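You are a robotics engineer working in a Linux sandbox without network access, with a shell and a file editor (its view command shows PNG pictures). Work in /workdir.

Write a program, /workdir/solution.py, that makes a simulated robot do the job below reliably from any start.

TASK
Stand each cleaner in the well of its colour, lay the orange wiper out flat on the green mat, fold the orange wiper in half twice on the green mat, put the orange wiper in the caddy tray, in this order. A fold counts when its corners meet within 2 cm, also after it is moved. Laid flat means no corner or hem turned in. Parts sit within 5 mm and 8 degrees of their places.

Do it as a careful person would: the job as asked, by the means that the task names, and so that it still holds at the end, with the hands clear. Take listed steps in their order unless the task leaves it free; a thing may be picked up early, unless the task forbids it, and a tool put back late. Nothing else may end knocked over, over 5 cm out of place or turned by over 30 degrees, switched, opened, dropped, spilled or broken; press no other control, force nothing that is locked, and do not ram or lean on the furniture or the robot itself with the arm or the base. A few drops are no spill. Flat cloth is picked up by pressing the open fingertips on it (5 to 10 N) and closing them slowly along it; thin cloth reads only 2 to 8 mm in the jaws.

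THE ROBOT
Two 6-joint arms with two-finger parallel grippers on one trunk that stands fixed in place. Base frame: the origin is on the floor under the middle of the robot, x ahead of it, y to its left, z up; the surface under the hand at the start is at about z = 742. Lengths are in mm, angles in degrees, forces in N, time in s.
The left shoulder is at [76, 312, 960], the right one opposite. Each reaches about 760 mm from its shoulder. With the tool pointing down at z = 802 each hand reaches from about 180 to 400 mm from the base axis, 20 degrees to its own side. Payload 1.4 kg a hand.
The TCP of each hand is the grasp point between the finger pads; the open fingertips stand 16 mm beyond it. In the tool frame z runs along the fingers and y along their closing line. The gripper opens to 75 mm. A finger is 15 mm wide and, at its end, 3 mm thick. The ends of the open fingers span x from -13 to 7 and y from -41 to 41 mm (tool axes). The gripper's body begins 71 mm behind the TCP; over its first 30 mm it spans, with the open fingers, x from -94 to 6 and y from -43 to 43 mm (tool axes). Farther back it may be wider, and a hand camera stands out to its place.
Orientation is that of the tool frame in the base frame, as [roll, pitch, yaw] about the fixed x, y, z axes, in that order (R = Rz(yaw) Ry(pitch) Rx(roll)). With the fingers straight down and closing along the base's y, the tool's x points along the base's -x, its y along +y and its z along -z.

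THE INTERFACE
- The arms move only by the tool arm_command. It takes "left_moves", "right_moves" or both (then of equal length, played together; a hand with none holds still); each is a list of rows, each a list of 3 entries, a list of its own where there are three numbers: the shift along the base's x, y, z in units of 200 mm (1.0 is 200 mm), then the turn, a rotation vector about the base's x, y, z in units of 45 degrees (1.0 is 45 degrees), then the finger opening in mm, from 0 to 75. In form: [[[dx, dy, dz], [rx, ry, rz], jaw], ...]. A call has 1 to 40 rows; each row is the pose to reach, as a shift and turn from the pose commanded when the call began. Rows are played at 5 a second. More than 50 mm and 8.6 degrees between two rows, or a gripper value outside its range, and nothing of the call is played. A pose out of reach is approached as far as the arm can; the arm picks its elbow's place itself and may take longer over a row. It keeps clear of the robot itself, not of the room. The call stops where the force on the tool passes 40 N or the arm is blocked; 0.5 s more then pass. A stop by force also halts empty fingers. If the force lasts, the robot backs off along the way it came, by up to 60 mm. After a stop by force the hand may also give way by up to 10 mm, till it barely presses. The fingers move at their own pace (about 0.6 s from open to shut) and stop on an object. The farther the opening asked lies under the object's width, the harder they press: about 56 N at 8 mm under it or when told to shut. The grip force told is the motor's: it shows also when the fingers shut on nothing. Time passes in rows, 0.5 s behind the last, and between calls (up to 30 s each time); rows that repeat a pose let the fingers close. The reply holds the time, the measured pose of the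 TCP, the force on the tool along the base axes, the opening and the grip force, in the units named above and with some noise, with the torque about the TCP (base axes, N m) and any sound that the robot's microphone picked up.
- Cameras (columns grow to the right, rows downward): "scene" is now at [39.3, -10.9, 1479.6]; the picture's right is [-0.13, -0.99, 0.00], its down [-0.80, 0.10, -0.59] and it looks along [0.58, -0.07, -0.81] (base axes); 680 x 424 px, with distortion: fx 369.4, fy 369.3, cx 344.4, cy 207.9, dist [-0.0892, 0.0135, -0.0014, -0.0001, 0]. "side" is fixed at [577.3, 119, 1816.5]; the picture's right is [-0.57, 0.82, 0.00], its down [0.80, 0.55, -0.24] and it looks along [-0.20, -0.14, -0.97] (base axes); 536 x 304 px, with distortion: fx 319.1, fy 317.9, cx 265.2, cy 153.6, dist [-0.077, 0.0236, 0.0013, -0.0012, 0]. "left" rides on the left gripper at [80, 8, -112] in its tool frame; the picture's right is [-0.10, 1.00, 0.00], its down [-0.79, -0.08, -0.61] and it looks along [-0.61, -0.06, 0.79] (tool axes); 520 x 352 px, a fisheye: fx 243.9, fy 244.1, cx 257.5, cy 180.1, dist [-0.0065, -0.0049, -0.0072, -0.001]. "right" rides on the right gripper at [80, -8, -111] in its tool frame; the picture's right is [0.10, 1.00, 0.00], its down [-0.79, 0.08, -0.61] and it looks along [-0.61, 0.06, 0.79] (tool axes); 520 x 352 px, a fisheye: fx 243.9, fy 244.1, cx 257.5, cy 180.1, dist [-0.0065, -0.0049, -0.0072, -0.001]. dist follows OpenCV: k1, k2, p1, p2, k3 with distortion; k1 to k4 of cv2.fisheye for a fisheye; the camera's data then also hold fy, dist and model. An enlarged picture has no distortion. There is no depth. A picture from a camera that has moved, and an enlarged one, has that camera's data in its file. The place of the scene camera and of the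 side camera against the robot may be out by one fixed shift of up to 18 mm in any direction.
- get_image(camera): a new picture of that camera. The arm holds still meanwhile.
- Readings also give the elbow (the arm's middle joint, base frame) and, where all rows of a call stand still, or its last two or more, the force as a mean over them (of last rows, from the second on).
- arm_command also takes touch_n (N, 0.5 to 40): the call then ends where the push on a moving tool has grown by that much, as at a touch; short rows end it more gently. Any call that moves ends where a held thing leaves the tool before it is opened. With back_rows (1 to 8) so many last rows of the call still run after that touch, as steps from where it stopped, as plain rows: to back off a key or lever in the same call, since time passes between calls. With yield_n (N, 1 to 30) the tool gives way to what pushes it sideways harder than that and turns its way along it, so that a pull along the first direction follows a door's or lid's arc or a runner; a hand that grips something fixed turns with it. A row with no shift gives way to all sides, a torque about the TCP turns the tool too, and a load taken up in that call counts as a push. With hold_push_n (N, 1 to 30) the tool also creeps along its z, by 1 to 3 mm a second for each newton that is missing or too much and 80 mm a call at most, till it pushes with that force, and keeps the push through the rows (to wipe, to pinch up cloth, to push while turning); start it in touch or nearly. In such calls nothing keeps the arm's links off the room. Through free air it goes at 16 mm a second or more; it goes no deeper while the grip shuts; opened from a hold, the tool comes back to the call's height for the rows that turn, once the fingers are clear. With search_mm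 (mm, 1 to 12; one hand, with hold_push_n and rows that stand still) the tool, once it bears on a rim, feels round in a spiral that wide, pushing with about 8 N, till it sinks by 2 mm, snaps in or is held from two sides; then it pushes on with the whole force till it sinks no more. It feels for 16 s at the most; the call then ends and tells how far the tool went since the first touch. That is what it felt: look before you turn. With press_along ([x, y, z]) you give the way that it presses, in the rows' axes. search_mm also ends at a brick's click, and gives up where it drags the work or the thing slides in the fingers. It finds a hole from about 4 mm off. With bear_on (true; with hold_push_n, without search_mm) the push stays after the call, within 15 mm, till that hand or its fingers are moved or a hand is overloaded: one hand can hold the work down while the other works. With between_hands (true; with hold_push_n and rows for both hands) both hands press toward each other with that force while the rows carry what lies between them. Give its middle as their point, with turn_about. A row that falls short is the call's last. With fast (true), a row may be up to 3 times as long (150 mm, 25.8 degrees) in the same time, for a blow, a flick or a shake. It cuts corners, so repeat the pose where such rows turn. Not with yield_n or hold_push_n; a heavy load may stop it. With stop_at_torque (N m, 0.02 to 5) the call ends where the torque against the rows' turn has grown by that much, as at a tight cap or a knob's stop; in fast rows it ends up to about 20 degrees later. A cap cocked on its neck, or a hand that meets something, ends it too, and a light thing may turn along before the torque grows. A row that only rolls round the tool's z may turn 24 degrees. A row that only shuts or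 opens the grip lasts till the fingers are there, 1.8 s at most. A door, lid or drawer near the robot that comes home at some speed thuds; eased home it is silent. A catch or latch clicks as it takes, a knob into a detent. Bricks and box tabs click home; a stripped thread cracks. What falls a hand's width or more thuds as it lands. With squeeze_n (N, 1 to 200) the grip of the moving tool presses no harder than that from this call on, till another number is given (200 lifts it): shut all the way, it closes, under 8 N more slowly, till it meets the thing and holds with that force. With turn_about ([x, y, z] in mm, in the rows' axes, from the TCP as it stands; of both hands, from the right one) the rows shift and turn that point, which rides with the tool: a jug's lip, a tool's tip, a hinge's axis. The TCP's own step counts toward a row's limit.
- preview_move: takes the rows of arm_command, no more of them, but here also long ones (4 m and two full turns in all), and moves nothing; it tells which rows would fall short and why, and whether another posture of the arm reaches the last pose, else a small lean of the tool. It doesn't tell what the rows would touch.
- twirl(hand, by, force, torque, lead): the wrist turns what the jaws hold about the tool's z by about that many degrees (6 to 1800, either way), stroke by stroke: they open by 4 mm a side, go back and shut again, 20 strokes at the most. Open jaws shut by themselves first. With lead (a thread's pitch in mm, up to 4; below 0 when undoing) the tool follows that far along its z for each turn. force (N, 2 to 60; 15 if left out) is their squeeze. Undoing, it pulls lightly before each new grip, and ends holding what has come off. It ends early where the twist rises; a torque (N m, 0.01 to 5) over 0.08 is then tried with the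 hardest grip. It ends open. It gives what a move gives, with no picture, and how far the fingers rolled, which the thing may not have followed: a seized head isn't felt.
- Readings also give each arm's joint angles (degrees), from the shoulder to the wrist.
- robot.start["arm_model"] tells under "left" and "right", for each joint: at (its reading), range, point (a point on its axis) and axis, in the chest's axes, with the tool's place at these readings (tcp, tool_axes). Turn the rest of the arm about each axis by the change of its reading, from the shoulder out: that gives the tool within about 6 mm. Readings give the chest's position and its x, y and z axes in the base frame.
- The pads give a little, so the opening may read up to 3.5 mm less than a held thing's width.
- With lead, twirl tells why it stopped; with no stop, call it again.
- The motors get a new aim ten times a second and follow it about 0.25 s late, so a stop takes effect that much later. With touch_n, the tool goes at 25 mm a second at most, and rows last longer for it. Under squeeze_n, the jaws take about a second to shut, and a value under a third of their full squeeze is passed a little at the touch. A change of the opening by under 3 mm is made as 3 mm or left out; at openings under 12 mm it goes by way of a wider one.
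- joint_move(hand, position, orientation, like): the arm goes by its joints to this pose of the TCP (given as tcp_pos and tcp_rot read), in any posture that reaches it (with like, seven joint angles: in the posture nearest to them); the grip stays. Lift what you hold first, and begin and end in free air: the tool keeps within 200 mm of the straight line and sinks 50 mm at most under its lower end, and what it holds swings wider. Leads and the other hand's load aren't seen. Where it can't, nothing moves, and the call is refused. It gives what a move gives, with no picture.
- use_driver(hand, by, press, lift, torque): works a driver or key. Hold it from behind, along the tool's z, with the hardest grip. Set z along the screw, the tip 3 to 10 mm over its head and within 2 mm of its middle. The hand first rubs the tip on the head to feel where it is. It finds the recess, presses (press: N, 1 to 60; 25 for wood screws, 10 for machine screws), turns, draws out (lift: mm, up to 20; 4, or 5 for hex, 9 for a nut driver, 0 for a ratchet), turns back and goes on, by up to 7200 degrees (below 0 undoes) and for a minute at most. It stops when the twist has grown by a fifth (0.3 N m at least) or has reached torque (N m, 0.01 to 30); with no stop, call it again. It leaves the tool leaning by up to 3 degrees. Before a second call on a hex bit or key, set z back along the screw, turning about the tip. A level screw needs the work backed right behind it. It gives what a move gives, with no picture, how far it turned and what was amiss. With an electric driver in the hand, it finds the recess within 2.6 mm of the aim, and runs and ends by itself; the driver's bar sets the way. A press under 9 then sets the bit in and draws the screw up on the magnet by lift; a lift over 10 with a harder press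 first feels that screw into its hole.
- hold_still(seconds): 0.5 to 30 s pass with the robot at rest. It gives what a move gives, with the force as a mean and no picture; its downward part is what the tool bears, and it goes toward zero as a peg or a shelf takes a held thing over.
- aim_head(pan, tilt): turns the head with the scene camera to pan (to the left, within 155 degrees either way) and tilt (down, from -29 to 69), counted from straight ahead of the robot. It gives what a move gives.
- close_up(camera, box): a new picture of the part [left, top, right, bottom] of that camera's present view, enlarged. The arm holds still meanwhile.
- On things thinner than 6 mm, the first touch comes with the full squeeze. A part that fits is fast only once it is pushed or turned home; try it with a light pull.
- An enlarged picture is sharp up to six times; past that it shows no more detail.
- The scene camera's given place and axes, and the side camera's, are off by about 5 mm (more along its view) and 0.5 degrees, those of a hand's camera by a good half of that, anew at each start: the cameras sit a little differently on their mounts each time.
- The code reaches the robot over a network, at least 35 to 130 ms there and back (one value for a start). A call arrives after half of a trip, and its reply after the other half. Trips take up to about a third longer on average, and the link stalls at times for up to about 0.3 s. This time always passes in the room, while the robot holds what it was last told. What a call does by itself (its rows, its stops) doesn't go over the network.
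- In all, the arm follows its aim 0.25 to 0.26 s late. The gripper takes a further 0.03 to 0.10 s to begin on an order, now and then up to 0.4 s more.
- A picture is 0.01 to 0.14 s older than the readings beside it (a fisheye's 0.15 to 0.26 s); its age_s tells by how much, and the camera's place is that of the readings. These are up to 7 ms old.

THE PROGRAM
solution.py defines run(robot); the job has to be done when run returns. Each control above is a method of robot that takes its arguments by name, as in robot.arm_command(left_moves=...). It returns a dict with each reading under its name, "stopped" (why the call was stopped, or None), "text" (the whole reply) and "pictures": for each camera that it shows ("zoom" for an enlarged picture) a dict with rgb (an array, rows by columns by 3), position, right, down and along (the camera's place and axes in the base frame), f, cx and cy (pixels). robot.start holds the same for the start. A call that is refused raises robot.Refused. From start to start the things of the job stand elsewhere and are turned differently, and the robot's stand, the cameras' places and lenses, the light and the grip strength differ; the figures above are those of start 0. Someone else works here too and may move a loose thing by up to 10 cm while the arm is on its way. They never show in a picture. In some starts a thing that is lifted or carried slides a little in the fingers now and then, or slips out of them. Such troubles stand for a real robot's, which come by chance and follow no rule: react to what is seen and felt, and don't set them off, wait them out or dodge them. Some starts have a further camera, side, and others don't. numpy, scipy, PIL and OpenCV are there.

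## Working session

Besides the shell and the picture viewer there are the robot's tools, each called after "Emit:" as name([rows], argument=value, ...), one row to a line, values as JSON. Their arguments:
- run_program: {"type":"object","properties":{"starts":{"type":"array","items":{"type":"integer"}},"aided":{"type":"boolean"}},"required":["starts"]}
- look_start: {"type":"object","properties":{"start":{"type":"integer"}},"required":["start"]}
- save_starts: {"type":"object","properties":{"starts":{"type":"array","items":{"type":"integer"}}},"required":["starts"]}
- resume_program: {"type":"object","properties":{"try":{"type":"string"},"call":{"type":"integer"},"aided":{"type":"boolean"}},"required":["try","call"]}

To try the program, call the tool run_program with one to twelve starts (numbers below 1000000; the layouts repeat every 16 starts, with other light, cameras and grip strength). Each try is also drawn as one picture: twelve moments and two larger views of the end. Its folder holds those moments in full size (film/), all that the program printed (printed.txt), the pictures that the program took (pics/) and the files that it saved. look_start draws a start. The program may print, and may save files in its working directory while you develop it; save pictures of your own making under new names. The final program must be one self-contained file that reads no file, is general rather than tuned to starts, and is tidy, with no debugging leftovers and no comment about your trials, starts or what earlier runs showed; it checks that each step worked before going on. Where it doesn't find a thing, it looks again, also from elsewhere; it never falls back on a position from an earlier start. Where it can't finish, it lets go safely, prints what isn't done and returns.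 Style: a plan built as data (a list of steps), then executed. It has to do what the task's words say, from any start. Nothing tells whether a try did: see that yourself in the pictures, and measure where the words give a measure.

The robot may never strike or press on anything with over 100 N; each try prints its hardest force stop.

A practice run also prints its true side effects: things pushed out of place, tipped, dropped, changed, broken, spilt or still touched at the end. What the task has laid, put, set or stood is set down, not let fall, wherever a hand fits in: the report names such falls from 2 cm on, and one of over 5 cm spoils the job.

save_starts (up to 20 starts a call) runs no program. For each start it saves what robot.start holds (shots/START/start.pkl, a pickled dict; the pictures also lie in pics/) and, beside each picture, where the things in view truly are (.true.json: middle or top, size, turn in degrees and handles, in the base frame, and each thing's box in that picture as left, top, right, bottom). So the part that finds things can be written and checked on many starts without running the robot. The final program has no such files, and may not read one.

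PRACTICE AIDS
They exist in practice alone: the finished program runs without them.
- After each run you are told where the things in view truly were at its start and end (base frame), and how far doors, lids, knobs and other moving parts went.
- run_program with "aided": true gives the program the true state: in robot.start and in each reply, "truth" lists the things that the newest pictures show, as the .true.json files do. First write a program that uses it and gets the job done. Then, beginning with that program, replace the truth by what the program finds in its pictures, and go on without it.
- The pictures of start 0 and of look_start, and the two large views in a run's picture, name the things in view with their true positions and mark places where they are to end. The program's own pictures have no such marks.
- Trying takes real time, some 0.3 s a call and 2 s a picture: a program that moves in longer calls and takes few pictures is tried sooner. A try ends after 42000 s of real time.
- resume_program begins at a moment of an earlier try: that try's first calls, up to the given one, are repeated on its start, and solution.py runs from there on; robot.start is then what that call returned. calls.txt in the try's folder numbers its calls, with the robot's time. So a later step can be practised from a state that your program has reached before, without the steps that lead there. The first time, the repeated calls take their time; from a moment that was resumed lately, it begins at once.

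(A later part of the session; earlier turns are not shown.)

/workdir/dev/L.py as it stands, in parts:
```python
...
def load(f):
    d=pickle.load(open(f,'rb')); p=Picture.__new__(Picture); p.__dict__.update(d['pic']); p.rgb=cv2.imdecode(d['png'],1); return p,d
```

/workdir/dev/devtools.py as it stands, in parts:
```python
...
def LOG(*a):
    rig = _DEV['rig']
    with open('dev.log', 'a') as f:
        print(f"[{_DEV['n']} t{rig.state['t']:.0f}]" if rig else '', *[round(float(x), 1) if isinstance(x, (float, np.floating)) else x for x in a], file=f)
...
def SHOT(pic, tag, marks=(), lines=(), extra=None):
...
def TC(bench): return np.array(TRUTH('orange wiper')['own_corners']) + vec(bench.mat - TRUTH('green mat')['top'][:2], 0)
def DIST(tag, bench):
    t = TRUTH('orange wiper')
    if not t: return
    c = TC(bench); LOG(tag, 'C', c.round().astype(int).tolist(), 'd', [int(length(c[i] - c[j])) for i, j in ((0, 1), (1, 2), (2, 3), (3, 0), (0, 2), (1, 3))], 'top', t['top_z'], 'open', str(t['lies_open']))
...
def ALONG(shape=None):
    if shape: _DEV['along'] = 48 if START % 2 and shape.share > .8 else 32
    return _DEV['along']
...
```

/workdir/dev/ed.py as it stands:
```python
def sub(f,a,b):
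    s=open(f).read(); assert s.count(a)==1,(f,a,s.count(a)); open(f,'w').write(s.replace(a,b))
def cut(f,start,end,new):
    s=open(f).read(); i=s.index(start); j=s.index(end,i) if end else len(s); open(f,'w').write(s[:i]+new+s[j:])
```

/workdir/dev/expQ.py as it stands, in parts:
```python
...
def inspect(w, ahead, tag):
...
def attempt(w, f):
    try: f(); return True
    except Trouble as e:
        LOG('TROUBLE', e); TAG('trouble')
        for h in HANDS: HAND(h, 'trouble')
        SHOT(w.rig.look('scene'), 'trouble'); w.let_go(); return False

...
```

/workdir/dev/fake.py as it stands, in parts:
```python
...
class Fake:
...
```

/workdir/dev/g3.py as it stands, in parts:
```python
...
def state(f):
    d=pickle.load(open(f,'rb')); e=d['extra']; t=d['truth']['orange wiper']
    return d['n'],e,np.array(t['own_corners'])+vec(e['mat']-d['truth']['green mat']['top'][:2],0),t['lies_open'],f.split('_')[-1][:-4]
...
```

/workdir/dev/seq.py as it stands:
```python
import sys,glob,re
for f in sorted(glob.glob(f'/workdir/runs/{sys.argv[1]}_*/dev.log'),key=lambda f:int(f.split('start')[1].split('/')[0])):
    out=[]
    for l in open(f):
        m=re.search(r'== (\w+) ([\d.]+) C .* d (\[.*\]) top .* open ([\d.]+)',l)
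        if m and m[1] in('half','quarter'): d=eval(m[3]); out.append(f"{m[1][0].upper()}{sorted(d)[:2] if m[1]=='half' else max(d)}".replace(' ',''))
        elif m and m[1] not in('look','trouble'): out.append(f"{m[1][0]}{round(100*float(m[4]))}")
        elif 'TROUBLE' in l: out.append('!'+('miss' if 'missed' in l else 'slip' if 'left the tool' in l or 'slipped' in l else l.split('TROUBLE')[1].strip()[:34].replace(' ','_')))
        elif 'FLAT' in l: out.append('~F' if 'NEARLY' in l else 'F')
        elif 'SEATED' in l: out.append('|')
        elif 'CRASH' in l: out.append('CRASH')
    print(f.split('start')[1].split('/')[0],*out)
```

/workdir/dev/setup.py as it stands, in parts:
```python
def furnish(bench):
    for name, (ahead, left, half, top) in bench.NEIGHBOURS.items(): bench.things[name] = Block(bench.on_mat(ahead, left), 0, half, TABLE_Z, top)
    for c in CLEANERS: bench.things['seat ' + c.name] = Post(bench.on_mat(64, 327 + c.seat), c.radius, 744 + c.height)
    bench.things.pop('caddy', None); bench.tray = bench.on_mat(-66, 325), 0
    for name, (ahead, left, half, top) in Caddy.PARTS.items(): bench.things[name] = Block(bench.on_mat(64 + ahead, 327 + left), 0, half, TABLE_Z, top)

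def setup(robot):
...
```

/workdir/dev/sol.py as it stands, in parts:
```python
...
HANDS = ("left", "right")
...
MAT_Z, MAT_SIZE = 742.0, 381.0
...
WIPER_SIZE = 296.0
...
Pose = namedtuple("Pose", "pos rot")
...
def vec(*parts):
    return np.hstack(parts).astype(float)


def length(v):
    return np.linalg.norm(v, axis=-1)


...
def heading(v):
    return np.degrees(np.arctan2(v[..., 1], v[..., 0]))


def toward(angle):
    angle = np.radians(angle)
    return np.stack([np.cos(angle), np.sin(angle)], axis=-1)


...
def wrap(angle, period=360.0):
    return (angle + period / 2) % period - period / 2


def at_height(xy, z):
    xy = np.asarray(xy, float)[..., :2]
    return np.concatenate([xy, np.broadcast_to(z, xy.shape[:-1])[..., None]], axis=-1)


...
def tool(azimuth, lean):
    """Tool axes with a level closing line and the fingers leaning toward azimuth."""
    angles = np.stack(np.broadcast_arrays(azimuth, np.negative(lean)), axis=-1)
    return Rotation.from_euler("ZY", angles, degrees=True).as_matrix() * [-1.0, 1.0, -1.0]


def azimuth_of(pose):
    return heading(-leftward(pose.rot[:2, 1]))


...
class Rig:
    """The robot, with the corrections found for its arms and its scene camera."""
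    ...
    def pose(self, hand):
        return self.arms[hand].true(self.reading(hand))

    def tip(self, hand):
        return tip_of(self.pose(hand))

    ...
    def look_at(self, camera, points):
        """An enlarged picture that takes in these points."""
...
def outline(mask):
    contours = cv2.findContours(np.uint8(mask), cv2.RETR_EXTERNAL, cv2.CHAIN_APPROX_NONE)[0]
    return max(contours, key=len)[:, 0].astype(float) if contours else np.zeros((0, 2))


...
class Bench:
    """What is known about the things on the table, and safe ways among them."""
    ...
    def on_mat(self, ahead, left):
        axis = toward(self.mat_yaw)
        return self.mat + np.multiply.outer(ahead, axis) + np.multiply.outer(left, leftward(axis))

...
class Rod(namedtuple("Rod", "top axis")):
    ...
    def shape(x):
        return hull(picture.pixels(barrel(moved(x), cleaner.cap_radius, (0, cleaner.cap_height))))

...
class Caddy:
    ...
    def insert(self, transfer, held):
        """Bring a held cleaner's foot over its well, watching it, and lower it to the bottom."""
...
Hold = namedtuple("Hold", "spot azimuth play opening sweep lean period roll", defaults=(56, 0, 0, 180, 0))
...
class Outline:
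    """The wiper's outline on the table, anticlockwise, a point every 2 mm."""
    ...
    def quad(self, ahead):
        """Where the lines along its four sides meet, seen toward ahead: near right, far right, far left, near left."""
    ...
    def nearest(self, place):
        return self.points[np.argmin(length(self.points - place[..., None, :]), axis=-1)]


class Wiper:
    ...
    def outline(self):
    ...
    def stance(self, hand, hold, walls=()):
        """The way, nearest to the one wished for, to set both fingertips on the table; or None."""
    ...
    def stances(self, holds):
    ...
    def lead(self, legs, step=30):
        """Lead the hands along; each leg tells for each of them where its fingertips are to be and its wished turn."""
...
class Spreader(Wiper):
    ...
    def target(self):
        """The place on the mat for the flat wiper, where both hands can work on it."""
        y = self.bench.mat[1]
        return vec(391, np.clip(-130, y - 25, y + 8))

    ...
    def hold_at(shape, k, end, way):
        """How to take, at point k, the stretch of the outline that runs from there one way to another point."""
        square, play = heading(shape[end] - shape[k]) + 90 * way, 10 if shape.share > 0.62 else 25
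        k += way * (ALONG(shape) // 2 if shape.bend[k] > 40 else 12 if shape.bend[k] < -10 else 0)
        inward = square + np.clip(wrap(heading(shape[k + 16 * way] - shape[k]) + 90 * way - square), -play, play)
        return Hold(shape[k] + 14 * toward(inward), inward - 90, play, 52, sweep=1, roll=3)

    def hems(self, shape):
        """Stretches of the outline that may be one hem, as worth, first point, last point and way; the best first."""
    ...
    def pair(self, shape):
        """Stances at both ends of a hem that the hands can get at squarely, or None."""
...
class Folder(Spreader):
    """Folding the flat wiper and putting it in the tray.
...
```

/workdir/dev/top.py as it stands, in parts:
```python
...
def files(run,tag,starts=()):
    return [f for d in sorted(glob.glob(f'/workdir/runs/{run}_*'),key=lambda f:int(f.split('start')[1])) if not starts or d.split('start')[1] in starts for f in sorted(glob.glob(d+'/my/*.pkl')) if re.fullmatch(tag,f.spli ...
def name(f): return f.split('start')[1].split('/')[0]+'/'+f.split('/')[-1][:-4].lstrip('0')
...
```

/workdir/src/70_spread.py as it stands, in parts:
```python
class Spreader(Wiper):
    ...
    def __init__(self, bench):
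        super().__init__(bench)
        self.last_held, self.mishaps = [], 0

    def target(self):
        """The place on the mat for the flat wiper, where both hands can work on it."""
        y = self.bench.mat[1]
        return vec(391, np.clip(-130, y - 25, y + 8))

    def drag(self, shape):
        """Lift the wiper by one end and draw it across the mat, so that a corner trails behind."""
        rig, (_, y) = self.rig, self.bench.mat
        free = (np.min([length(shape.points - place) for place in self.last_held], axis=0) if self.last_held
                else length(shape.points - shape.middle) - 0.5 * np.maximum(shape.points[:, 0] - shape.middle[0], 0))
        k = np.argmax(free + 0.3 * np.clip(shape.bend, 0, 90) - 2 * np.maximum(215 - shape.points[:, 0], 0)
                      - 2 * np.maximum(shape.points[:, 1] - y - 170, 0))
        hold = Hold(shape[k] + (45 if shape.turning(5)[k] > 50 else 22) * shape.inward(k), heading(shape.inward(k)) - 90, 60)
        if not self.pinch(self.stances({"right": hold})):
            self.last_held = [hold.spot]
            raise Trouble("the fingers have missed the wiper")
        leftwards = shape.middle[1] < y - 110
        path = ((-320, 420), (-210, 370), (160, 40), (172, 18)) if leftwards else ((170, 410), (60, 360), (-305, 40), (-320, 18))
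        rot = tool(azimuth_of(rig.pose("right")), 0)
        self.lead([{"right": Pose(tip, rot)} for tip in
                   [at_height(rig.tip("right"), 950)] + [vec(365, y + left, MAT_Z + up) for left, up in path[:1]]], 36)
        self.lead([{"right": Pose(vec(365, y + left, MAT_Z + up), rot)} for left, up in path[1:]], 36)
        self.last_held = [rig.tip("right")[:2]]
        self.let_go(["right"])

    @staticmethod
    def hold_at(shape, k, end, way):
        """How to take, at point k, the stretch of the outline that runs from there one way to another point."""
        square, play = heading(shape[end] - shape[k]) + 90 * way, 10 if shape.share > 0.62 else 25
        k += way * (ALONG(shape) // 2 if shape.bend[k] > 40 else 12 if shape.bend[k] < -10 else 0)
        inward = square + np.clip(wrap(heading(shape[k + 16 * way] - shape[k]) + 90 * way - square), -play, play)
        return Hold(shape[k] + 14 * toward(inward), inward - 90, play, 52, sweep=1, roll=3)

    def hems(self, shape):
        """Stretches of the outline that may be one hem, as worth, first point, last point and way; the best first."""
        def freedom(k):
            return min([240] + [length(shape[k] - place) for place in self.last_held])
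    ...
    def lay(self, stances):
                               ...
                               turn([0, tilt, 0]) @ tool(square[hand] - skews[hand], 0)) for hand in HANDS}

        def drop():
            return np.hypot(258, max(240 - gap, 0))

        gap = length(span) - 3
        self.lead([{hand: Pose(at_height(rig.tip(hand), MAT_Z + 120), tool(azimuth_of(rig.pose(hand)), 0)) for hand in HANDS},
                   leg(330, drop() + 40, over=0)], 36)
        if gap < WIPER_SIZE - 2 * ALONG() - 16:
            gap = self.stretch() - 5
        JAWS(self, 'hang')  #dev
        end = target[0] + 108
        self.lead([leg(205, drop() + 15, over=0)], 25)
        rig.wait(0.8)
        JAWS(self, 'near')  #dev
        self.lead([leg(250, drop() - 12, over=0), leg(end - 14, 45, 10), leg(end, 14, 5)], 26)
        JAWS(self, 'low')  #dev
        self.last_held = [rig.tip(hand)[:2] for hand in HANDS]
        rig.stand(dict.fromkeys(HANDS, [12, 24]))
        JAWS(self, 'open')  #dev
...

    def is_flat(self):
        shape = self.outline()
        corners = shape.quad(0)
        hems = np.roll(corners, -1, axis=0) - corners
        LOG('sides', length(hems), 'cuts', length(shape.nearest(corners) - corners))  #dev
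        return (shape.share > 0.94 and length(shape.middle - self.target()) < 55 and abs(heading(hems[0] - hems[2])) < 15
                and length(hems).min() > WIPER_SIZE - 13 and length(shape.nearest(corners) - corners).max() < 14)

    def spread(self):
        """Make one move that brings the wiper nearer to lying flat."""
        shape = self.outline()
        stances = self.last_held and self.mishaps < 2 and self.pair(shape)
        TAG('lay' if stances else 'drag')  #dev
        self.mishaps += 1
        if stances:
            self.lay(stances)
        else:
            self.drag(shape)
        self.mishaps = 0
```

View /workdir/v/m.png

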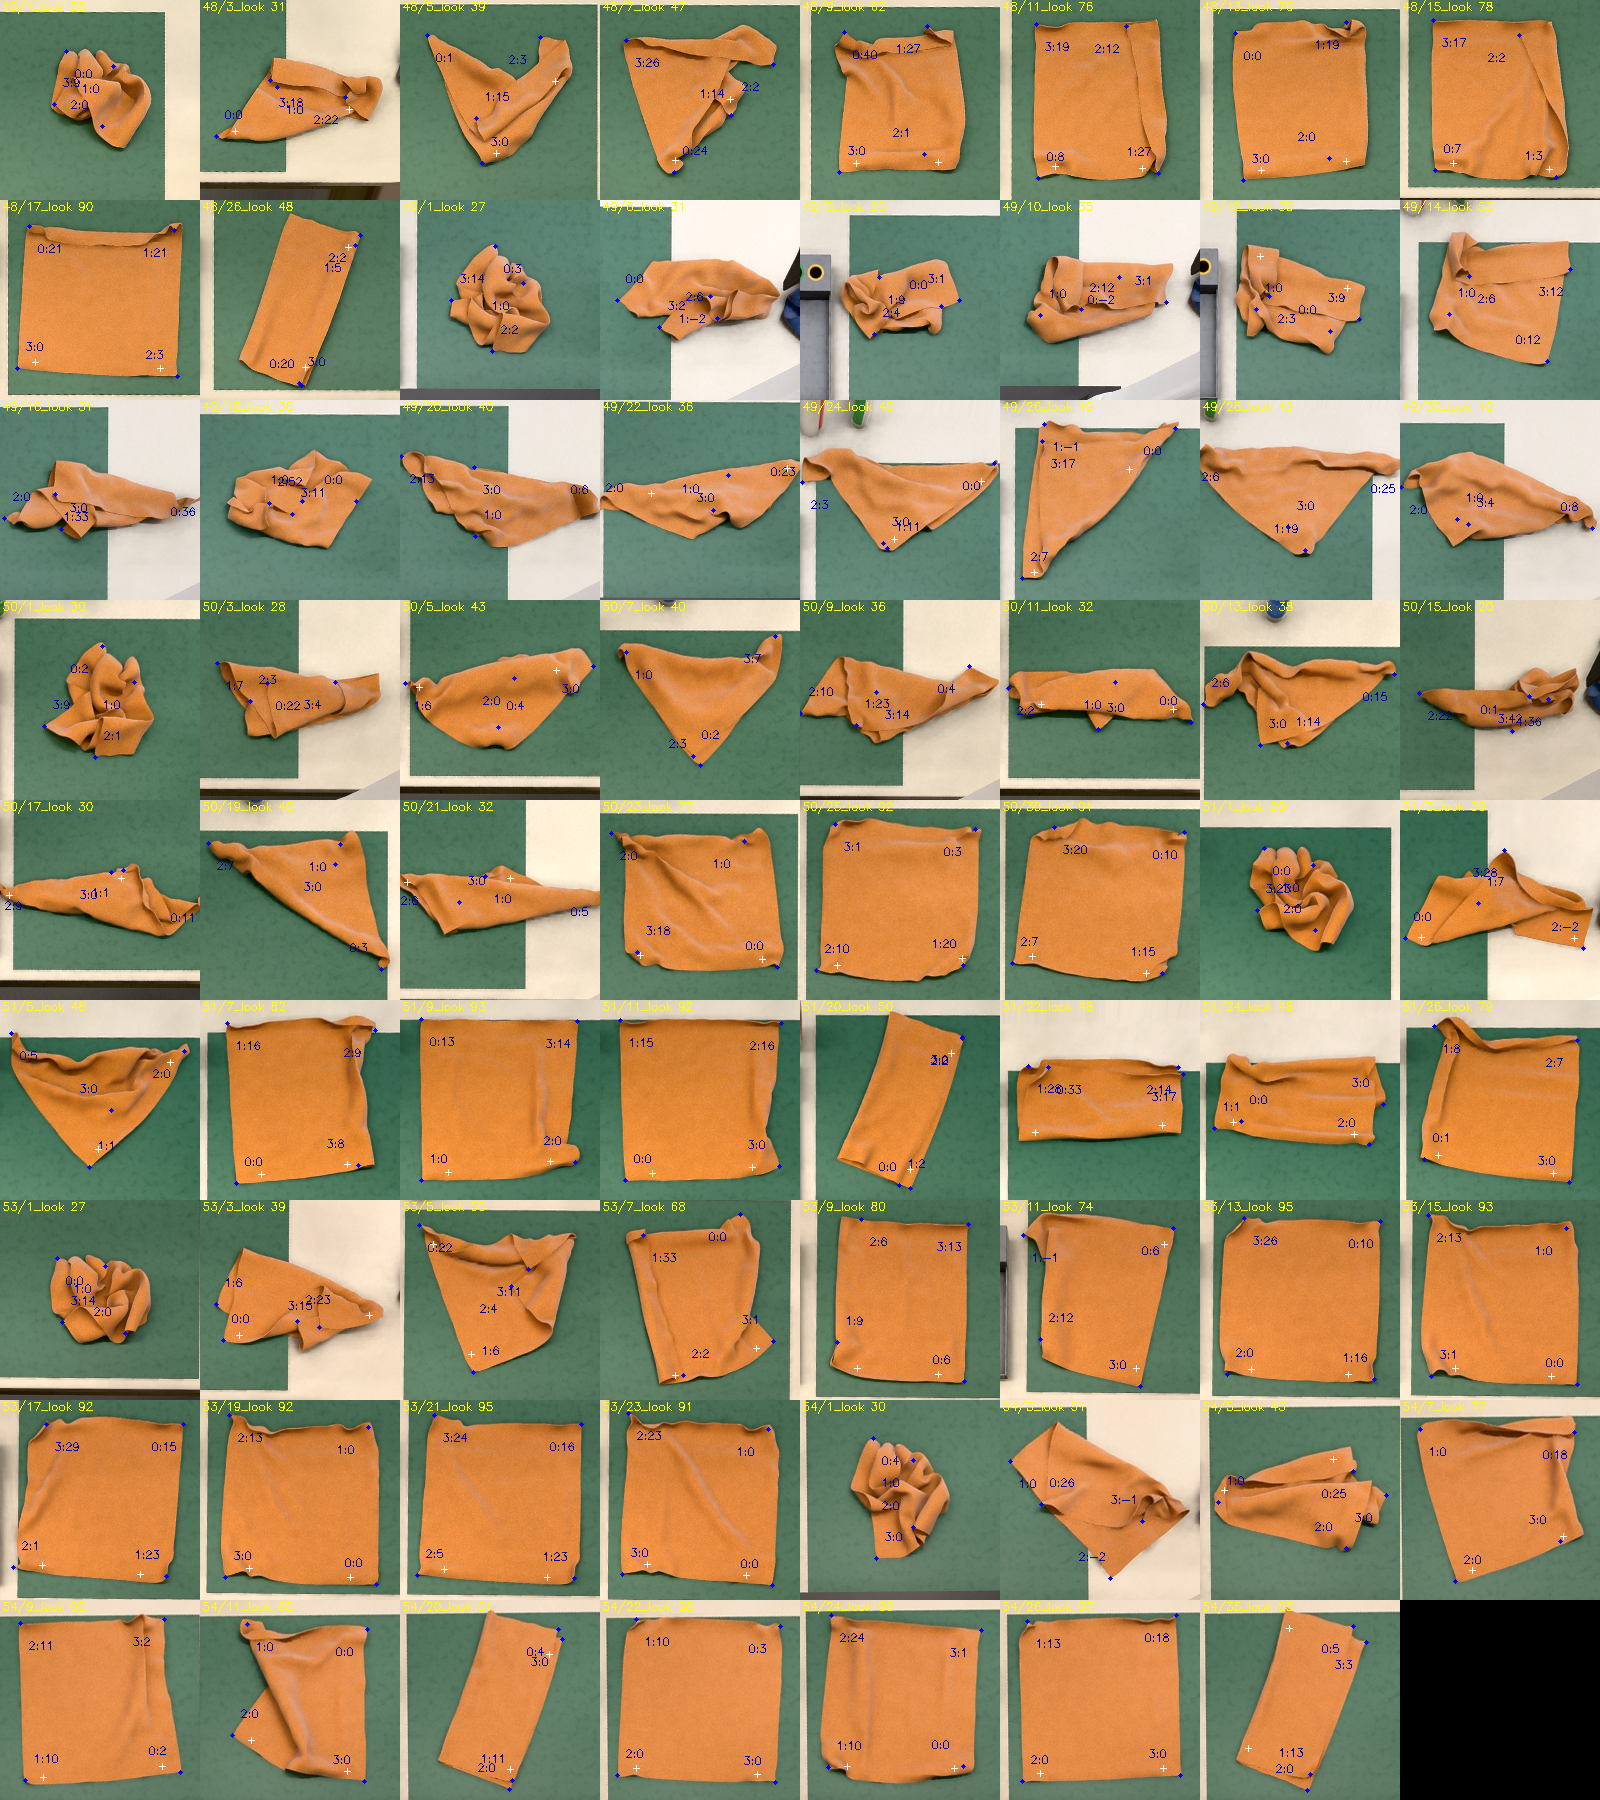

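```bash
cd /workdir/dev && cat L.py && cat > fc.py <<'E'
from top import *
rows=[]
for f in files(sys.argv[1],'look'):
    p,d=load(f); t=d['truth']['orange wiper']
    if t['lies_open']<float(sys.argv[2]): continue
    s=Outline(d['extra']['border']); q=s.quad(0); c=np.array(t['own_corners'])
    rows.append((t['lies_open'],f"{name(f):12s} open {t['lies_open']:.2f} share {s.share:.3f} sides {length(np.roll(q,-1,0)-q).round().astype(int)} cuts {length(s.nearest(q)-q).round().astype(int)} true {np.sort(length((c-np.roll(c,1,0))[:,:2])).round().astype(int)} {length((c-np.roll(c,2,0))[:2,:2]).round().astype(int)} z {(c[:,2]-743).round().astype(int)} mid {(s.middle-d['extra']['mat']).round().astype(int)}"))
for _,r in sorted(rows): print(r)
E
python fc.py 055 .9; grep -h "orange wiper" ../runs/055_start62/*.txt | head -3; python -c "
from top import *
print(load(files('055','look')[0])[1]['truth']['orange wiper'])"
```

```text
import sys,glob,pickle,os; sys.path[:0]=['/workdir/dev']
from sol import *
import sol
np.set_printoptions(precision=1,suppress=True,linewidth=200)
for n in 'LOG MARK SHOT DIST HAND PEEK ARCH FLAPS JAWS KEEP'.split(): setattr(sol,n,lambda *a,**k:0)
def load(f):
    d=pickle.load(open(f,'rb')); p=Picture.__new__(Picture); p.__dict__.update(d['pic']); p.rgb=cv2.imdecode(d['png'],1); return p,d
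48/17_look   open 0.90 share 0.885 sides [266 289 262 295] cuts [4 0 2 7] true [250 256 261 295] [380 372] z [21 21  3  0] mid [-16  14]
54/24_look   open 0.90 share 0.905 sides [282 271 303 290] cuts [19  2  1 35] true [250 253 270 277] [359 382] z [ 0 10 24  1] mid [23 17]
50/30_look   open 0.91 share 0.910 sides [291 286 275 300] cuts [32 10 29  6] true [239 251 263 273] [394 328] z [10 15  7 20] mid [17  9]
53/23_look   open 0.91 share 0.923 sides [300 279 274 290] cuts [ 6 16  3  6] true [261 278 282 290] [403 383] z [ 0  0 23  0] mid [-6 21]
56/28_look   open 0.91 share 0.916 sides [286 264 285 302] cuts [31 10  3  1] true [257 268 284 288] [403 371] z [ 4  0 22 15] mid [ 26 -28]
50/25_look   open 0.92 share 0.905 sides [276 290 296 283] cuts [34  1 25 10] true [259 260 264 275] [394 353] z [ 3 20 10  1] mid [19 19]
51/11_look   open 0.92 share 0.938 sides [292 299 302 255] cuts [5 4 6 5] true [255 287 287 292] [398 395] z [ 0 15 16  0] mid [42  4]
53/17_look   open 0.92 share 0.935 sides [302 279 288 291] cuts [14  6 27  8] true [249 252 278 280] [400 346] z [15 23  1 29] mid [-8 34]
53/19_look   open 0.92 share 0.935 sides [304 279 270 298] cuts [10 14  5 10] true [258 280 290 291] [409 383] z [ 0  0 13  0] mid [-21  17]
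54/9_look    open 0.92 share 0.928 sides [292 255 302 294] cuts [ 8  1  4 11] true [267 283 286 288] [400 395] z [ 2 10 11  2] mid [28  4]
51/9_look    open 0.93 share 0.934 sides [286 294 301 267] cuts [17  3  5  5] true [250 284 287 289] [384 400] z [13  0  0 14] mid [43  4]
53/15_look   open 0.93 share 0.932 sides [305 275 272 298] cuts [ 7 11  3 23] true [255 270 289 291] [411 371] z [ 0  0 13  1] mid [-15  23]
53/13_look   open 0.95 share 0.961 sides [300 289 292 294] cuts [ 9  2 27 17] true [250 267 274 291] [394 371] z [10 16  0 26] mid [-11  24]
53/21_look   open 0.95 share 0.966 sides [300 282 286 300] cuts [17  1  6  5] true [268 281 282 283] [403 385] z [16 23  5 24] mid [-16  17]
59/13_look   open 0.95 share 0.966 sides [296 281 298 290] cuts [16  2  2  4] true [276 278 287 292] [404 398] z [6 7 9 0] mid [ 20 -19]
61/12_look   open 0.95 share 0.934 sides [282 289 299 287] cuts [11 27  6  7] true [253 256 274 294] [400 359] z [ 3 27  0  0] mid [41 -7]
62/9_look    open 0.95 share 0.942 sides [292 292 285 290] cuts [ 7 10 10 12] true [270 273 283 285] [395 390] z [ 0  0 16  0] mid [-12 -25]
51/13_look   open 0.96 share 0.979 sides [291 288 300 294] cuts [3 3 5 4] true [285 285 285 292] [408 404] z [14  0  0 14] mid [38  9]
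54/13_look   open 0.96 share 0.965 sides [301 278 294 294] cuts [4 8 1 9] true [279 290 292 295] [414 404] z [1 6 6 0] mid [25  6]
57/23_look   open 0.96 share 0.954 sides [295 290 293 285] cuts [ 5  4  8 13] true [276 278 282 285] [399 394] z [17  0 12  0] mid [-26  19]
59/11_look   open 0.96 share 0.960 sides [290 282 296 294] cuts [ 4 11  3  4] true [268 272 294 298] [402 397] z [ 7  0 -2 11] mid [ 32 -35]
61/29_look   open 0.96 share 0.956 sides [289 289 289 292] cuts [5 8 1 4] true [269 271 284 294] [412 378] z [11 16  0  0] mid [36 -2]
62/24_look   open 0.96 share 0.968 sides [290 296 295 293] cuts [ 5  6  5 25] true [263 280 288 291] [414 379] z [0 0 4 0] mid [-14 -28]
48/19_look   open 0.97 share 0.984 sides [296 292 297 296] cuts [ 9  1  5 16] true [272 285 290 290] [408 396] z [13  0  8 18] mid [-18  15]
54/26_look   open 0.97 share 0.977 sides [292 292 300 292] cuts [ 2  3 20  3] true [270 284 288 294] [407 396] z [18 13  0  0] mid [26 18]
54/28_look   open 0.97 share 0.969 sides [283 286 303 298] cuts [ 7  3  8 15] true [278 283 287 289] [412 392] z [ 2 10  5 15] mid [24 -3]
59/15_look   open 0.97 share 0.971 sides [296 286 295 292] cuts [ 4 12  7  2] true [268 282 285 292] [402 395] z [13  0  0  8] mid [ 18 -17]
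59/17_look   open 0.97 share 0.976 sides [295 281 302 295] cuts [14  1  2  9] true [278 279 284 291] [406 394] z [ 0  8 11  1] mid [ 17 -17]
61/31_look   open 0.97 share 0.967 sides [295 289 296 292] cuts [20  2 14  2] true [270 277 278 282] [415 366] z [ 0  0 12 18] mid [15 14]
54/22_look   open 0.98 share 0.978 sides [298 291 299 294] cuts [ 6 11 23  5] true [266 285 287 292] [408 391] z [ 3 10  0  0] mid [30 15]
62/11_look   open 0.98 share 0.980 sides [295 295 290 293] cuts [9 1 8 5] true [280 281 285 292] [411 394] z [16 15  0 16] mid [-34  -9]
62/26_look   open 0.98 share 0.975 sides [295 294 294 294] cuts [11  3 24  4] true [266 269 283 290] [416 365] z [ 0 13  6  0] mid [-26   1]
62/28_look   open 0.98 share 0.975 sides [285 294 301 296] cuts [ 4  1  8 16] true [280 282 289 295] [414 396] z [-2  0  2  7] mid [-22 -40]
61/14_look   open 0.99 share 0.981 sides [297 288 297 295] cuts [11  3  3  3] true [283 286 293 294] [412 406] z [0 0 5 5] mid [23 15]
56/9_look    open 1.00 share 0.978 sides [296 280 298 298] cuts [4 1 2 6] true [282 293 294 298] [412 413] z [ 2  0 10  9] mid [ 18 -26]
{'name': 'orange wiper', 'centre': [439.0, -210.0, 762.0], 'corners': [[341.0, -248.0, 756.0], [426.0, -303.0, 745.0], [526.0, -153.0, 743.0], [414.0, -125.0, 751.0]], 'top_z': 802.0, 'own_corners': [[526.0, -153.0, 743.0], [497.0, -240.0, 743.0], [386.0, -220.0, 743.0], [422.0, -129.0, 752.0]], 'lies_open': 0.26}
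```

```bash
cd /workdir/dev && cat fake.py && cat > pv.py <<'E'
"""pv.py RUN start/num ... [dx dy]: why pair() chose what it chose"""
from top import *
from fake import Fake
import sol
exec(open('/workdir/dev/setup.py').read().split('def setup')[0])
sol.ALONG=lambda *a:32
def bench_for(d):
    r=Fake(0); rig=Rig(r); bench=Bench(rig); bench.mat=d['extra']['mat']; furnish(bench); return bench
if __name__=='__main__':
  sh=vec(*map(float,os.environ.get('SH','0 0').split()))
  for a in sys.argv[2:]:
    st,n=a.split('/'); f=glob.glob(f'/workdir/runs/{sys.argv[1]}_start{st}/my/{int(n):03d}_*.pkl')[0]; p,d=load(f); w=Folder(bench_for(d)); s=Outline(d['extra']['border']+sh)
    w.last_held=[w.target()+[108,116],w.target()+[108,-116]] if s.points[:,0].max()>480 and s.points[:,1].min()>w.bench.mat[1]-270 else [s.points[np.argmin(s.points[:,1])] if s.middle[1]-sh[1]<w.bench.mat[1]-80 else s.points[np.argmax(s.points[:,1])]]
    print(a,'mat',w.bench.mat,'share',round(s.share,2))
    for worth,k,end,way in w.hems(s)[:5]:
        holds=dict(zip(HANDS,sorted([w.hold_at(s,k,end,way),w.hold_at(s,end,k,-way)],key=lambda h:-h.spot@toward(115))))
        try: S=w.stances(holds); r=[int(wrap(azimuth_of(S[h].pose)-holds[h].azimuth,180)) for h in HANDS]
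        except Trouble: r=[h for h in HANDS if not w.stance(h,holds[h])] or 'together'
        print('   ',int(worth),holds['left'].spot.round(),holds['right'].spot.round(),[int(wrap(holds[h].azimuth,180)) for h in HANDS],r)
E
python pv.py 055 48/11 48/13 49/6 49/8 49/14 49/20 49/26 49/28 50/3 50/7 50/9 50/13
```

```text
"""kinematic dry run of solution.py with a fake robot (no vision)"""
import sys,pickle,numpy as np,os
from scipy.spatial.transform import Rotation as Rt
class Fake:
    class Refused(Exception): pass
    def __init__(s,start): 
        s.start=pickle.load(open(f'/workdir/shots/{start}/start.pkl','rb')); s.s={k:v for k,v in s.start.items() if k!='pictures'}; s.check=None
    def arm_command(s,**k):
        for h in ('left','right'):
            rows=k.get(h+'_moves')
            if not rows: continue
            p0=np.array(s.s[h+'_tcp_pos']); R0=Rt.from_euler('xyz',s.s[h+'_tcp_rot'],degrees=True); p,R=p0,R0
            for d,r,j in rows:
                pn=p0+200*np.array(d); Rn=Rt.from_rotvec(45*np.array(r),degrees=True)*R0
                if np.linalg.norm(pn-p)>50 or np.degrees((Rn*R.inv()).magnitude())>8.6: raise s.Refused('step')
                p,R=pn,Rn
                if s.check: s.check(h,p,R.as_matrix(),j)
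            s.s[h+'_tcp_pos']=list(p); s.s[h+'_tcp_rot']=list(R.as_euler('xyz',degrees=True)); s.s[h+'_width']=max(j,3)
        s.s['t']+=.5+len(rows or k.get('left_moves'))/5
        return dict(s.s,stopped=None,text='')
    def __getattr__(s,n): return lambda **k: dict(s.s,stopped=None,text='',pictures=dict(s.start['pictures'],zoom=s.start['pictures']['scene']))
48/11 mat [ 412.1 -151.1] share 0.76
    352 [300. -19.] [516. -21.] [2, -1] [50, 65]
    352 [ 303. -229.] [ 526. -222.] [-4, -1] together
    310 [287. -44.] [ 283. -203.] [82, -81] [0, 0]
    217 [531. -41.] [ 540. -199.] [-77, -89] together
    137 [287. -44.] [ 283. -203.] [82, -81] [0, 0]
48/13 mat [ 412.1 -151.1] share 0.75
    335 [318. -32.] [523. -14.] [12, -3] [0, 75]
    335 [ 343. -231.] [ 535. -228.] [-4, 2] together
    317 [299. -52.] [ 317. -208.] [-86, -80] [0, 0]
    228 [547. -38.] [ 559. -217.] [-77, -77] together
    136 [299. -50.] [ 317. -208.] [-86, -80] [0, 0]
49/6 mat [ 359.6 -245.3] share 0.3
    94 [ 365. -371.] [ 323. -461.] [73, 87] ['left']
    89 [ 384. -370.] [ 431. -429.] [-52, -73] ['left']
    76 [ 312. -439.] [ 370. -601.] [-60, -48] ['left']
    74 [ 321. -454.] [ 354. -570.] [-62, -85] ['left']
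    73 [ 367. -368.] [ 325. -432.] [69, 28] ['left']
49/8 mat [ 359.6 -245.3] share 0.21
    77 [ 429. -226.] [ 415. -236.] [26, 30] ['left']
    73 [ 392. -155.] [ 391. -233.] [-57, 72] together
    54 [ 348. -119.] [ 346. -209.] [-85, 75] together
    45 [420. -78.] [ 441. -193.] [-77, -70] together
    37 [418. -74.] [ 442. -195.] [-74, -71] together
49/14 mat [ 359.6 -245.3] share 0.51
    82 [ 349. -285.] [ 518. -319.] [-14, -11] ['left']
    73 [ 539. -136.] [ 531. -300.] [73, -85] ['left']
    67 [ 395. -118.] [ 336. -267.] [50, 77] together
    64 [ 363. -290.] [ 517. -320.] [-12, -15] ['left']
    49 [ 396. -116.] [ 340. -250.] [50, 75] together
49/20 mat [ 359.6 -245.3] share 0.36
    100 [ 437. -256.] [ 321. -391.] [70, 69] ['left']
    96 [ 445. -265.] [ 371. -444.] [72, 46] ['left']
    94 [ 414. -389.] [ 386. -557.] [75, 86] ['left']
    72 [ 302. -441.] [ 353. -566.] [-71, -68] ['left']
    69 [ 414. -391.] [ 370. -585.] [75, 58] ['left']
49/26 mat [ 359.6 -245.3] share 0.45
    132 [300. -86.] [ 522. -114.] [-2, -9] [5, -50]
    118 [281. -93.] [ 471. -269.] [-31, -30] [-25, 0]
    80 [302. -86.] [ 526. -114.] [-2, -8] [10, -55]
    70 [ 339. -137.] [ 540. -327.] [-50, -45] [0, 0]
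    54 [ 541. -128.] [ 536. -331.] [83, -62] ['left']
49/28 mat [ 359.6 -245.3] share 0.45
    78 [ 386. -279.] [ 526. -465.] [-77, -77] ['left']
    74 [ 412. -317.] [ 531. -471.] [-54, -69] ['left']
    70 [ 530. -128.] [ 379. -297.] [33, 53] ['left']
    68 [ 535. -375.] [ 531. -463.] [-87, 77] ['left']
    67 [ 429. -347.] [ 533. -472.] [-37, -70] ['left']
50/3 mat [ 402.5 -257.2] share 0.27
    111 [ 406. -330.] [ 356. -544.] [81, 72] ['left']
    105 [ 400. -322.] [ 318. -362.] [31, 11] ['left']
    105 [ 405. -319.] [ 328. -360.] [32, 19] ['left']
    99 [ 305. -385.] [ 352. -564.] [-87, -69] ['left']
    48 [ 381. -549.] [ 384. -564.] [-79, -81] ['left']
50/7 mat [ 402.5 -257.2] share 0.41
    108 [ 533. -135.] [ 370. -246.] [26, 39] ['left']
    89 [ 373. -273.] [ 516. -390.] [-42, -33] ['left']
    87 [ 537. -134.] [ 372. -244.] [24, 38] ['left']
    83 [ 373. -273.] [ 552. -396.] [-42, -10] ['left']
    50 [ 550. -134.] [ 521. -335.] [76, 88] ['left']
50/9 mat [ 402.5 -257.2] share 0.33
    102 [ 365. -287.] [ 416. -319.] [-29, -34] ['left']
    96 [ 354. -290.] [ 314. -424.] [-88, -79] ['left']
    95 [ 428. -356.] [ 386. -589.] [78, -78] ['left']
    92 [ 314. -422.] [ 389. -589.] [-67, -66] ['left']
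    87 [ 366. -287.] [ 416. -319.] [-31, -34] ['left']
50/13 mat [ 402.5 -257.2] share 0.37
    78 [ 559. -173.] [ 544. -405.] [62, -81] ['left']
    56 [ 426. -207.] [ 422. -252.] [77, -84] together
    56 [ 562. -161.] [ 539. -392.] [68, 88] ['left']
    46 [ 418. -233.] [ 546. -393.] [-67, -42] ['left']
    25 [513. -88.] [ 541. -138.] [-70, -51] together
```

```bash
cd /workdir && cat dev/ed.py && cp -r src old/src_057 && python - <<'E'
import sys; sys.path.insert(0,'dev')
from ed import *
f='src/70_spread.py'
sub(f,"self.last_held, self.mishaps = [], 0","self.last_held, self.last_share, self.mishaps = [], 0.0, 0")
sub(f,"return vec(391, np.clip(-130, y - 25, y + 8))","return vec(380, np.clip(-110, y - 25, y + 33))")
sub(f,"""        leftwards = shape.middle[1] < y - 110
        path = ((-320, 420), (-210, 370), (160, 40), (172, 18)) if leftwards else ((170, 410), (60, 360), (-305, 40), (-320, 18))
        rot = tool(azimuth_of(rig.pose("right")), 0)
        self.lead([{"right": Pose(tip, rot)} for tip in
                   [at_height(rig.tip("right"), 950)] + [vec(365, y + left, MAT_Z + up) for left, up in path[:1]]], 36)
        self.lead([{"right": Pose(vec(365, y + left, MAT_Z + up), rot)} for left, up in path[1:]], 36)
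""","""        way = 1 if len(self.last_held) == 1 and self.last_held[0][1] < y - 200 else -1
        lane = y - 75 + (np.clip(-130 - y, 0, 80) if way < 0 else 0)
        path = [at_height(rig.tip("right"), 950)] + [vec(345, lane + way * along, MAT_Z + height) for along, height in
                                                     ((-245, 420), (-135, 365), (232, 40), (245, 18))]
        legs = [{"right": Pose(tip, tool(azimuth_of(rig.pose("right")), 0))} for tip in path]
        self.lead(legs[:2], 36)
        self.lead(legs[2:], 36)
""")
sub(f,'''    @staticmethod
    def hold_at(shape, k, end, way):
        """How to take, at point k, the stretch of the outline that runs from there one way to another point."""
''','''    def hold_at(self, shape, k, end, way):
        """How to take, at point k, the stretch of the outline that runs from there one way to another point.

        A finger that comes from outside takes all layers. Where that gets no farther, both come down on the top one."""
        stuck = len(self.last_held) == 2 and shape.share < np.clip(self.last_share + 0.05, 0.56, 0.86)
''')
sub(f,"k += way * (ALONG(shape) // 2 if","k += way * (16 if")
sub(f,"return Hold(shape[k] + 14 * toward(inward), inward - 90, play, 52, sweep=1, roll=3)",
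"""if stuck and shape.bend[k - 16 * way] < 115:
            return Hold(shape[k] + 34 * toward(inward), inward - 90, 25, 52, sweep=1)
        return Hold(shape[k] + 14 * toward(inward), inward - 90, play, 52, sweep=1, roll=3)""")
sub(f,"if gap < WIPER_SIZE - 2 * ALONG() - 16:","if gap < WIPER_SIZE - 80:")
sub(f,"end = target[0] + 108","end = target[0] + (108 if gap < 280 else 60)")
sub(f,"""            self.drag(shape)
        self.mishaps = 0""","""            self.drag(shape)
        self.last_share, self.mishaps = shape.share, 0""")
E
./build.sh dev/devtools.py dev/setup.py dev/expQ.py; cd /tmp/dry; V=1 python k.py drag lay2 fold1 2>&1 | cut -c1-170
```

```text
def sub(f,a,b):
    s=open(f).read(); assert s.count(a)==1,(f,a,s.count(a)); open(f,'w').write(s.replace(a,b))
def cut(f,start,end,new):
    s=open(f).read(); i=s.index(start); j=s.index(end,i) if end else len(s); open(f,'w').write(s[:i]+new+s[j:])
(360, -95)
       stance r az 0 lean -0
   drag 21 s cpu 2 room/clear/gap/limb/tilt [  9  17  99  99 -42]     
       stance l az 0 lean 0 r az 180 lean 15
       hang l [ 330.    3. 1040.] az -86 dir [ 13. -16.] r [ 330. -222. 1040.] az 88 dir [15.  3.]
       near l [ 205.    3. 1015.] az -87 dir [ 10. -11.] r [ 205. -222. 1015.] az 86 dir [18. 10.]
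       low l [488.   3. 756.] az -88 dir [ 1. -8.] r [ 488. -223.  756.] az 88 dir [-5. -0.]
       open l [488.   3. 756.] az -88 dir [ 1. -8.] r [ 488. -223.  756.] az 88 dir [-5. -0.]
       ploughed l [534.   3. 792.] az -86 dir [14. -8.] r [ 534. -223.  792.] az 88 dir [ 8. -0.]
   lay2 33 s cpu 4 room/clear/gap/limb/tilt [ 10  13  42  13 -21]     
       stance r az -0 lean 5 l az 0 lean -0
       hang l [ 254. -254.  881.] az -11 dir [ -6. -33.] r [ 523. -306.  881.] az -22 dir [ 6. -2.]
       laid l [241. -92. 762.] az 3 dir [-10. -14.] r [515. -78. 762.] az 2 dir [5. 8.]
   fold1 33 s cpu 4 room/clear/gap/limb/tilt [ 10  23  49   7 -36]     
(410, -245)
       stance r az 0 lean -0
   drag 20 s cpu 1 room/clear/gap/limb/tilt [ 10  58  99  99 -42]     
       stance l az 0 lean 0 r az 180 lean 5
       hang l [ 330.  -99. 1040.] az -85 dir [ 18. -21.] r [ 330. -324. 1040.] az 88 dir [15.  3.]
       near l [ 205.  -99. 1015.] az -86 dir [ 13. -16.] r [ 205. -324. 1015.] az 75 dir [28.  5.]
       low l [488. -99. 756.] az -75 dir [29. -7.] r [ 488. -324.  756.] az 88 dir [-5.  0.]
       open l [488. -99. 756.] az -75 dir [29. -7.] r [ 488. -324.  756.] az 88 dir [-5.  0.]
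       ploughed l [534. -99. 792.] az -68 dir [49. -5.] r [ 534. -324.  792.] az 88 dir [ 8. -0.]
   lay2 34 s cpu 5 room/clear/gap/limb/tilt [  9  13  36   7 -50]     
       stance l az 0 lean 5 r az 0 lean 5
       hang l [ 254. -274.  881.] az -14 dir [ -3. -37.] r [ 523. -326.  881.] az -22 dir [ 6. -2.]
       laid l [ 241. -112.  762.] az 3 dir [-10. -14.] r [515. -98. 762.] az 2 dir [5. 8.]
   fold1 33 s cpu 4 room/clear/gap/limb/tilt [  8  23  50   8 -39]     
(360, -245)
       stance r az 0 lean -0
   drag 20 s cpu 1 room/clear/gap/limb/tilt [ 10  58  99  99 -42]     
       stance l az 0 lean 0 r az 180 lean 5
       hang l [ 330.  -99. 1040.] az -85 dir [ 18. -21.] r [ 330. -324. 1040.] az 88 dir [15.  3.]
       near l [ 205.  -99. 1015.] az -86 dir [ 13. -16.] r [ 205. -324. 1015.] az 75 dir [28.  5.]
       low l [488. -99. 756.] az -97 dir [  4. -25.] r [ 488. -324.  756.] az 88 dir [-5.  0.]
       open l [488. -99. 756.] az -97 dir [  4. -25.] r [ 488. -324.  756.] az 88 dir [-5.  0.]
       ploughed l [534. -99. 792.] az -91 dir [ 25. -22.] r [ 534. -324.  792.] az 88 dir [ 8. -0.]
   lay2 34 s cpu 4 room/clear/gap/limb/tilt [  9  13  44   7 -34]     
       stance l az 0 lean 10 r az 0 lean 5
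       hang l [ 254. -274.  881.] az -14 dir [ -3. -37.] r [ 523. -326.  881.] az -22 dir [ 6. -2.]
       laid l [ 241. -112.  762.] az 3 dir [-10. -14.] r [515. -98. 762.] az 2 dir [5. 8.]
   fold1 33 s cpu 4 room/clear/gap/limb/tilt [  8  17  50   8 -39]     
(360, -45)
       stance r az 0 lean -0
   drag 22 s cpu 1 room/clear/gap/limb/tilt [ 10  17  99  99 -50]     
       stance l az 0 lean 0 r az 180 lean 15
       hang l [ 330.   43. 1040.] az -87 dir [  7. -20.] r [ 330. -182. 1040.] az 87 dir [13.  7.]
       near l [ 205.   43. 1015.] az -88 dir [ 3. -9.] r [ 205. -182. 1015.] az 87 dir [ 5. 14.]
       low l [488.  43. 756.] az -88 dir [-0. -1.] r [ 488. -183.  756.] az 88 dir [-8.  4.]
       open l [488.  43. 756.] az -88 dir [-0. -1.] r [ 488. -183.  756.] az 88 dir [-8.  4.]
       ploughed l [534.  43. 792.] az -87 dir [10. -5.] r [ 534. -183.  792.] az 88 dir [3. 1.]
   lay2 32 s cpu 4 room/clear/gap/limb/tilt [  9  13  39  12 -21]     
       stance l az 0 lean -0 r az 0 lean 5
       hang l [ 254. -214.  881.] az -11 dir [ -6. -33.] r [ 523. -266.  881.] az -22 dir [ 6. -2.]
       laid l [241. -52. 762.] az 3 dir [-10. -14.] r [515. -38. 762.] az 12 dir [ 5. 12.]
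   fold1 33 s cpu 4 room/clear/gap/limb/tilt [  8  23  47   3 -35]    r[514 -37 761] 
(360, -195)
       stance r az 0 lean -0
   drag 20 s cpu 1 room/clear/gap/limb/tilt [  9  54  99  99 -42]     
       stance l az 0 lean 0 r az 180 lean 10
       hang l [ 330.  -49. 1040.] az -96 dir [ 13. -16.] r [ 330. -275. 1040.] az 88 dir [15.  3.]
       near l [ 205.  -49. 1015.] az -87 dir [ 10. -11.] r [ 205. -275. 1015.] az 85 dir [24. 14.]
       low l [488. -49. 756.] az -98 dir [  2. -19.] r [ 488. -275.  756.] az 88 dir [-5. -0.]
       open l [488. -49. 756.] az -98 dir [  2. -19.] r [ 488. -275.  756.] az 88 dir [-5. -0.]
       ploughed l [534. -49. 792.] az -84 dir [ 21. -15.] r [ 534. -275.  792.] az 88 dir [ 8. -0.]
   lay2 33 s cpu 4 room/clear/gap/limb/tilt [  9  13  44  11 -28]     
       stance l az 0 lean -5 r az 0 lean 5
       hang l [ 254. -254.  881.] az -11 dir [ -6. -33.] r [ 523. -306.  881.] az -22 dir [ 6. -2.]
       laid l [241. -92. 762.] az 3 dir [-10. -14.] r [515. -78. 762.] az 2 dir [5. 8.]
   fold1 33 s cpu 4 room/clear/gap/limb/tilt [  8  23  49   7 -36]     
(410, -145)
       stance r az 0 lean -0
   drag 21 s cpu 1 room/clear/gap/limb/tilt [  9  18  99  99 -42]     
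       stance l az 0 lean 0 r az 180 lean 15
       hang l [ 330.    1. 1040.] az -86 dir [ 13. -16.] r [ 330. -224. 1040.] az 88 dir [15.  3.]
       near l [ 205.    1. 1015.] az -87 dir [ 10. -11.] r [ 205. -224. 1015.] az 86 dir [18. 10.]
       low l [488.   1. 756.] az -88 dir [10.  3.] r [ 488. -225.  756.] az 88 dir [-10.   1.]
       open l [488.   1. 756.] az -88 dir [10.  3.] r [ 488. -225.  756.] az 88 dir [-10.   1.]
       ploughed l [534.   1. 792.] az -98 dir [18. -3.] r [ 534. -225.  792.] az 88 dir [ 8. -0.]
   lay2 34 s cpu 3 room/clear/gap/limb/tilt [ 10  13  31   2 -21]    l[487   0 755] 
       stance l az 0 lean -0 r az 0 lean 5
       hang l [ 254. -254.  881.] az -11 dir [ -6. -33.] r [ 523. -306.  881.] az -22 dir [ 6. -2.]
       laid l [241. -92. 762.] az 3 dir [-10. -14.] r [515. -78. 762.] az 2 dir [5. 8.]
   fold1 33 s cpu 4 room/clear/gap/limb/tilt [  9  23  49   7 -36]     
```

```bash
cd /workdir && python - <<'E'
import sys; sys.path.insert(0,'dev')
from ed import *
f='src/70_spread.py'
sub(f,"self.last_held, self.last_share, self.mishaps = [], 0.0, 0","self.last_held, self.shares, self.mishaps = [], [0.0], 0")
sub(f,"self.last_share + 0.05","self.shares[-1] + 0.05")
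sub(f,"        self.last_share, self.mishaps = shape.share, 0","        self.shares.append(shape.share)\n        self.mishaps = 0")
cut(f,"    def is_flat(self):","    def spread(self):",'''    def is_flat(self):
        """Each pinch leaves a crease, so the corners may be a little blunter after each try at a nearly flat wiper."""
        shape = self.outline()
        corners = shape.quad(0)
        hems = np.roll(corners, -1, axis=0) - corners
        flaw = max(400 * (0.99 - shape.share), *length(shape.nearest(corners) - corners))
        LOG('sides', length(hems), 'cuts', length(shape.nearest(corners) - corners), 'flaw', flaw)  #dev
        return (flaw < min(12 + 1.5 * sum(share > 0.9 for share in self.shares), 26) and abs(heading(hems[0] - hems[2])) < 15
                and abs(shape.points - self.bench.mat).max() < MAT_SIZE / 2 + 25)

''')
E
cat > dev/expS.py <<'E'

def run2(robot):
    rig, bench, _ = setup(robot); w = Folder(bench); until = rig.state['t'] + 560
    while rig.state['t'] < until:
        attempt(w, w.spread)
        if not w.is_flat(): continue
        LOG('FLAT')
        if not attempt(w, w.fold_once): continue
        if not .42 < inspect(w, w.FIRST, 'half')[0].share < .58: continue
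        if not attempt(w, w.fold_again): continue
        if not attempt(w, lambda: inspect(w, w.SECOND, 'quarter')): continue
        c = TC(bench)
        if length(c[:, None] - c).max() < 32 or rig.state['t'] > until - 150:
            attempt(w, w.stow); SHOT(rig.look_at('scene', at_height(bench.on_mat(-66, 325) + 130 * toward(np.arange(4) * 90), 750)), 'tray', extra=dict(mat=bench.mat)); DIST('== tray 0.0', bench); return
E
sed -i "s/m\[1\] in('half','quarter')/m[1] in('half','quarter','tray')/" dev/seq.py
./build.sh dev/devtools.py dev/setup.py dev/expQ.py dev/expS.py; cd /tmp/dry; python k.py 2>&1 | cut -c1-150 | head -24
```

```text
(360, -95)
   drag 21 s cpu 1 room/clear/gap/limb/tilt [  9  17  99  99 -42]     
   lay 32 s cpu 3 room/clear/gap/limb/tilt [  9  27  43  11 -25]     
   lay2 33 s cpu 3 room/clear/gap/limb/tilt [ 10  13  42  13 -21]     
   lay3 35 s cpu 5 room/clear/gap/limb/tilt [ 13  12  24  28 -29]     
   fold1 33 s cpu 4 room/clear/gap/limb/tilt [ 10  23  49   7 -36]     
   sq1 0 s cpu 0 room/clear/gap/limb/tilt [99 99 99 99  0]     
   fold2 37 s cpu 2 room/clear/gap/limb/tilt [ 10  26  30  53 -40]     
   sq2 6 s cpu 0 room/clear/gap/limb/tilt [ 15  59  99  99 -45]     
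   stow 25 s cpu 1 room/clear/gap/limb/tilt [  9  13  99  99 -15]     
(410, -245)
   drag 20 s cpu 1 room/clear/gap/limb/tilt [ 10  58  99  99 -42]     
   lay 37 s cpu 3 room/clear/gap/limb/tilt [  6  18  36  33 -35]     
   lay2 34 s cpu 4 room/clear/gap/limb/tilt [  9  13  36   7 -50]     
   lay3 38 s cpu 5 room/clear/gap/limb/tilt [  6   6  25  50 -35]  l[ 476 -112  780]   
   fold1 33 s cpu 4 room/clear/gap/limb/tilt [  8  23  50   8 -39]     
   sq1 0 s cpu 0 room/clear/gap/limb/tilt [99 99 99 99  0]     
   fold2 37 s cpu 2 room/clear/gap/limb/tilt [  9  21  29  52 -40]     
   sq2 6 s cpu 0 room/clear/gap/limb/tilt [ 15  59  99  99 -45]     
   stow 25 s cpu 1 room/clear/gap/limb/tilt [ 15  16  99  99 -25]     
(360, -245)
   drag 20 s cpu 1 room/clear/gap/limb/tilt [ 10  58  99  99 -42]     
   lay 38 s cpu 4 room/clear/gap/limb/tilt [  6  12  34  28 -36]     
   lay2 34 s cpu 4 room/clear/gap/limb/tilt [  9  13  44   7 -34]     
```

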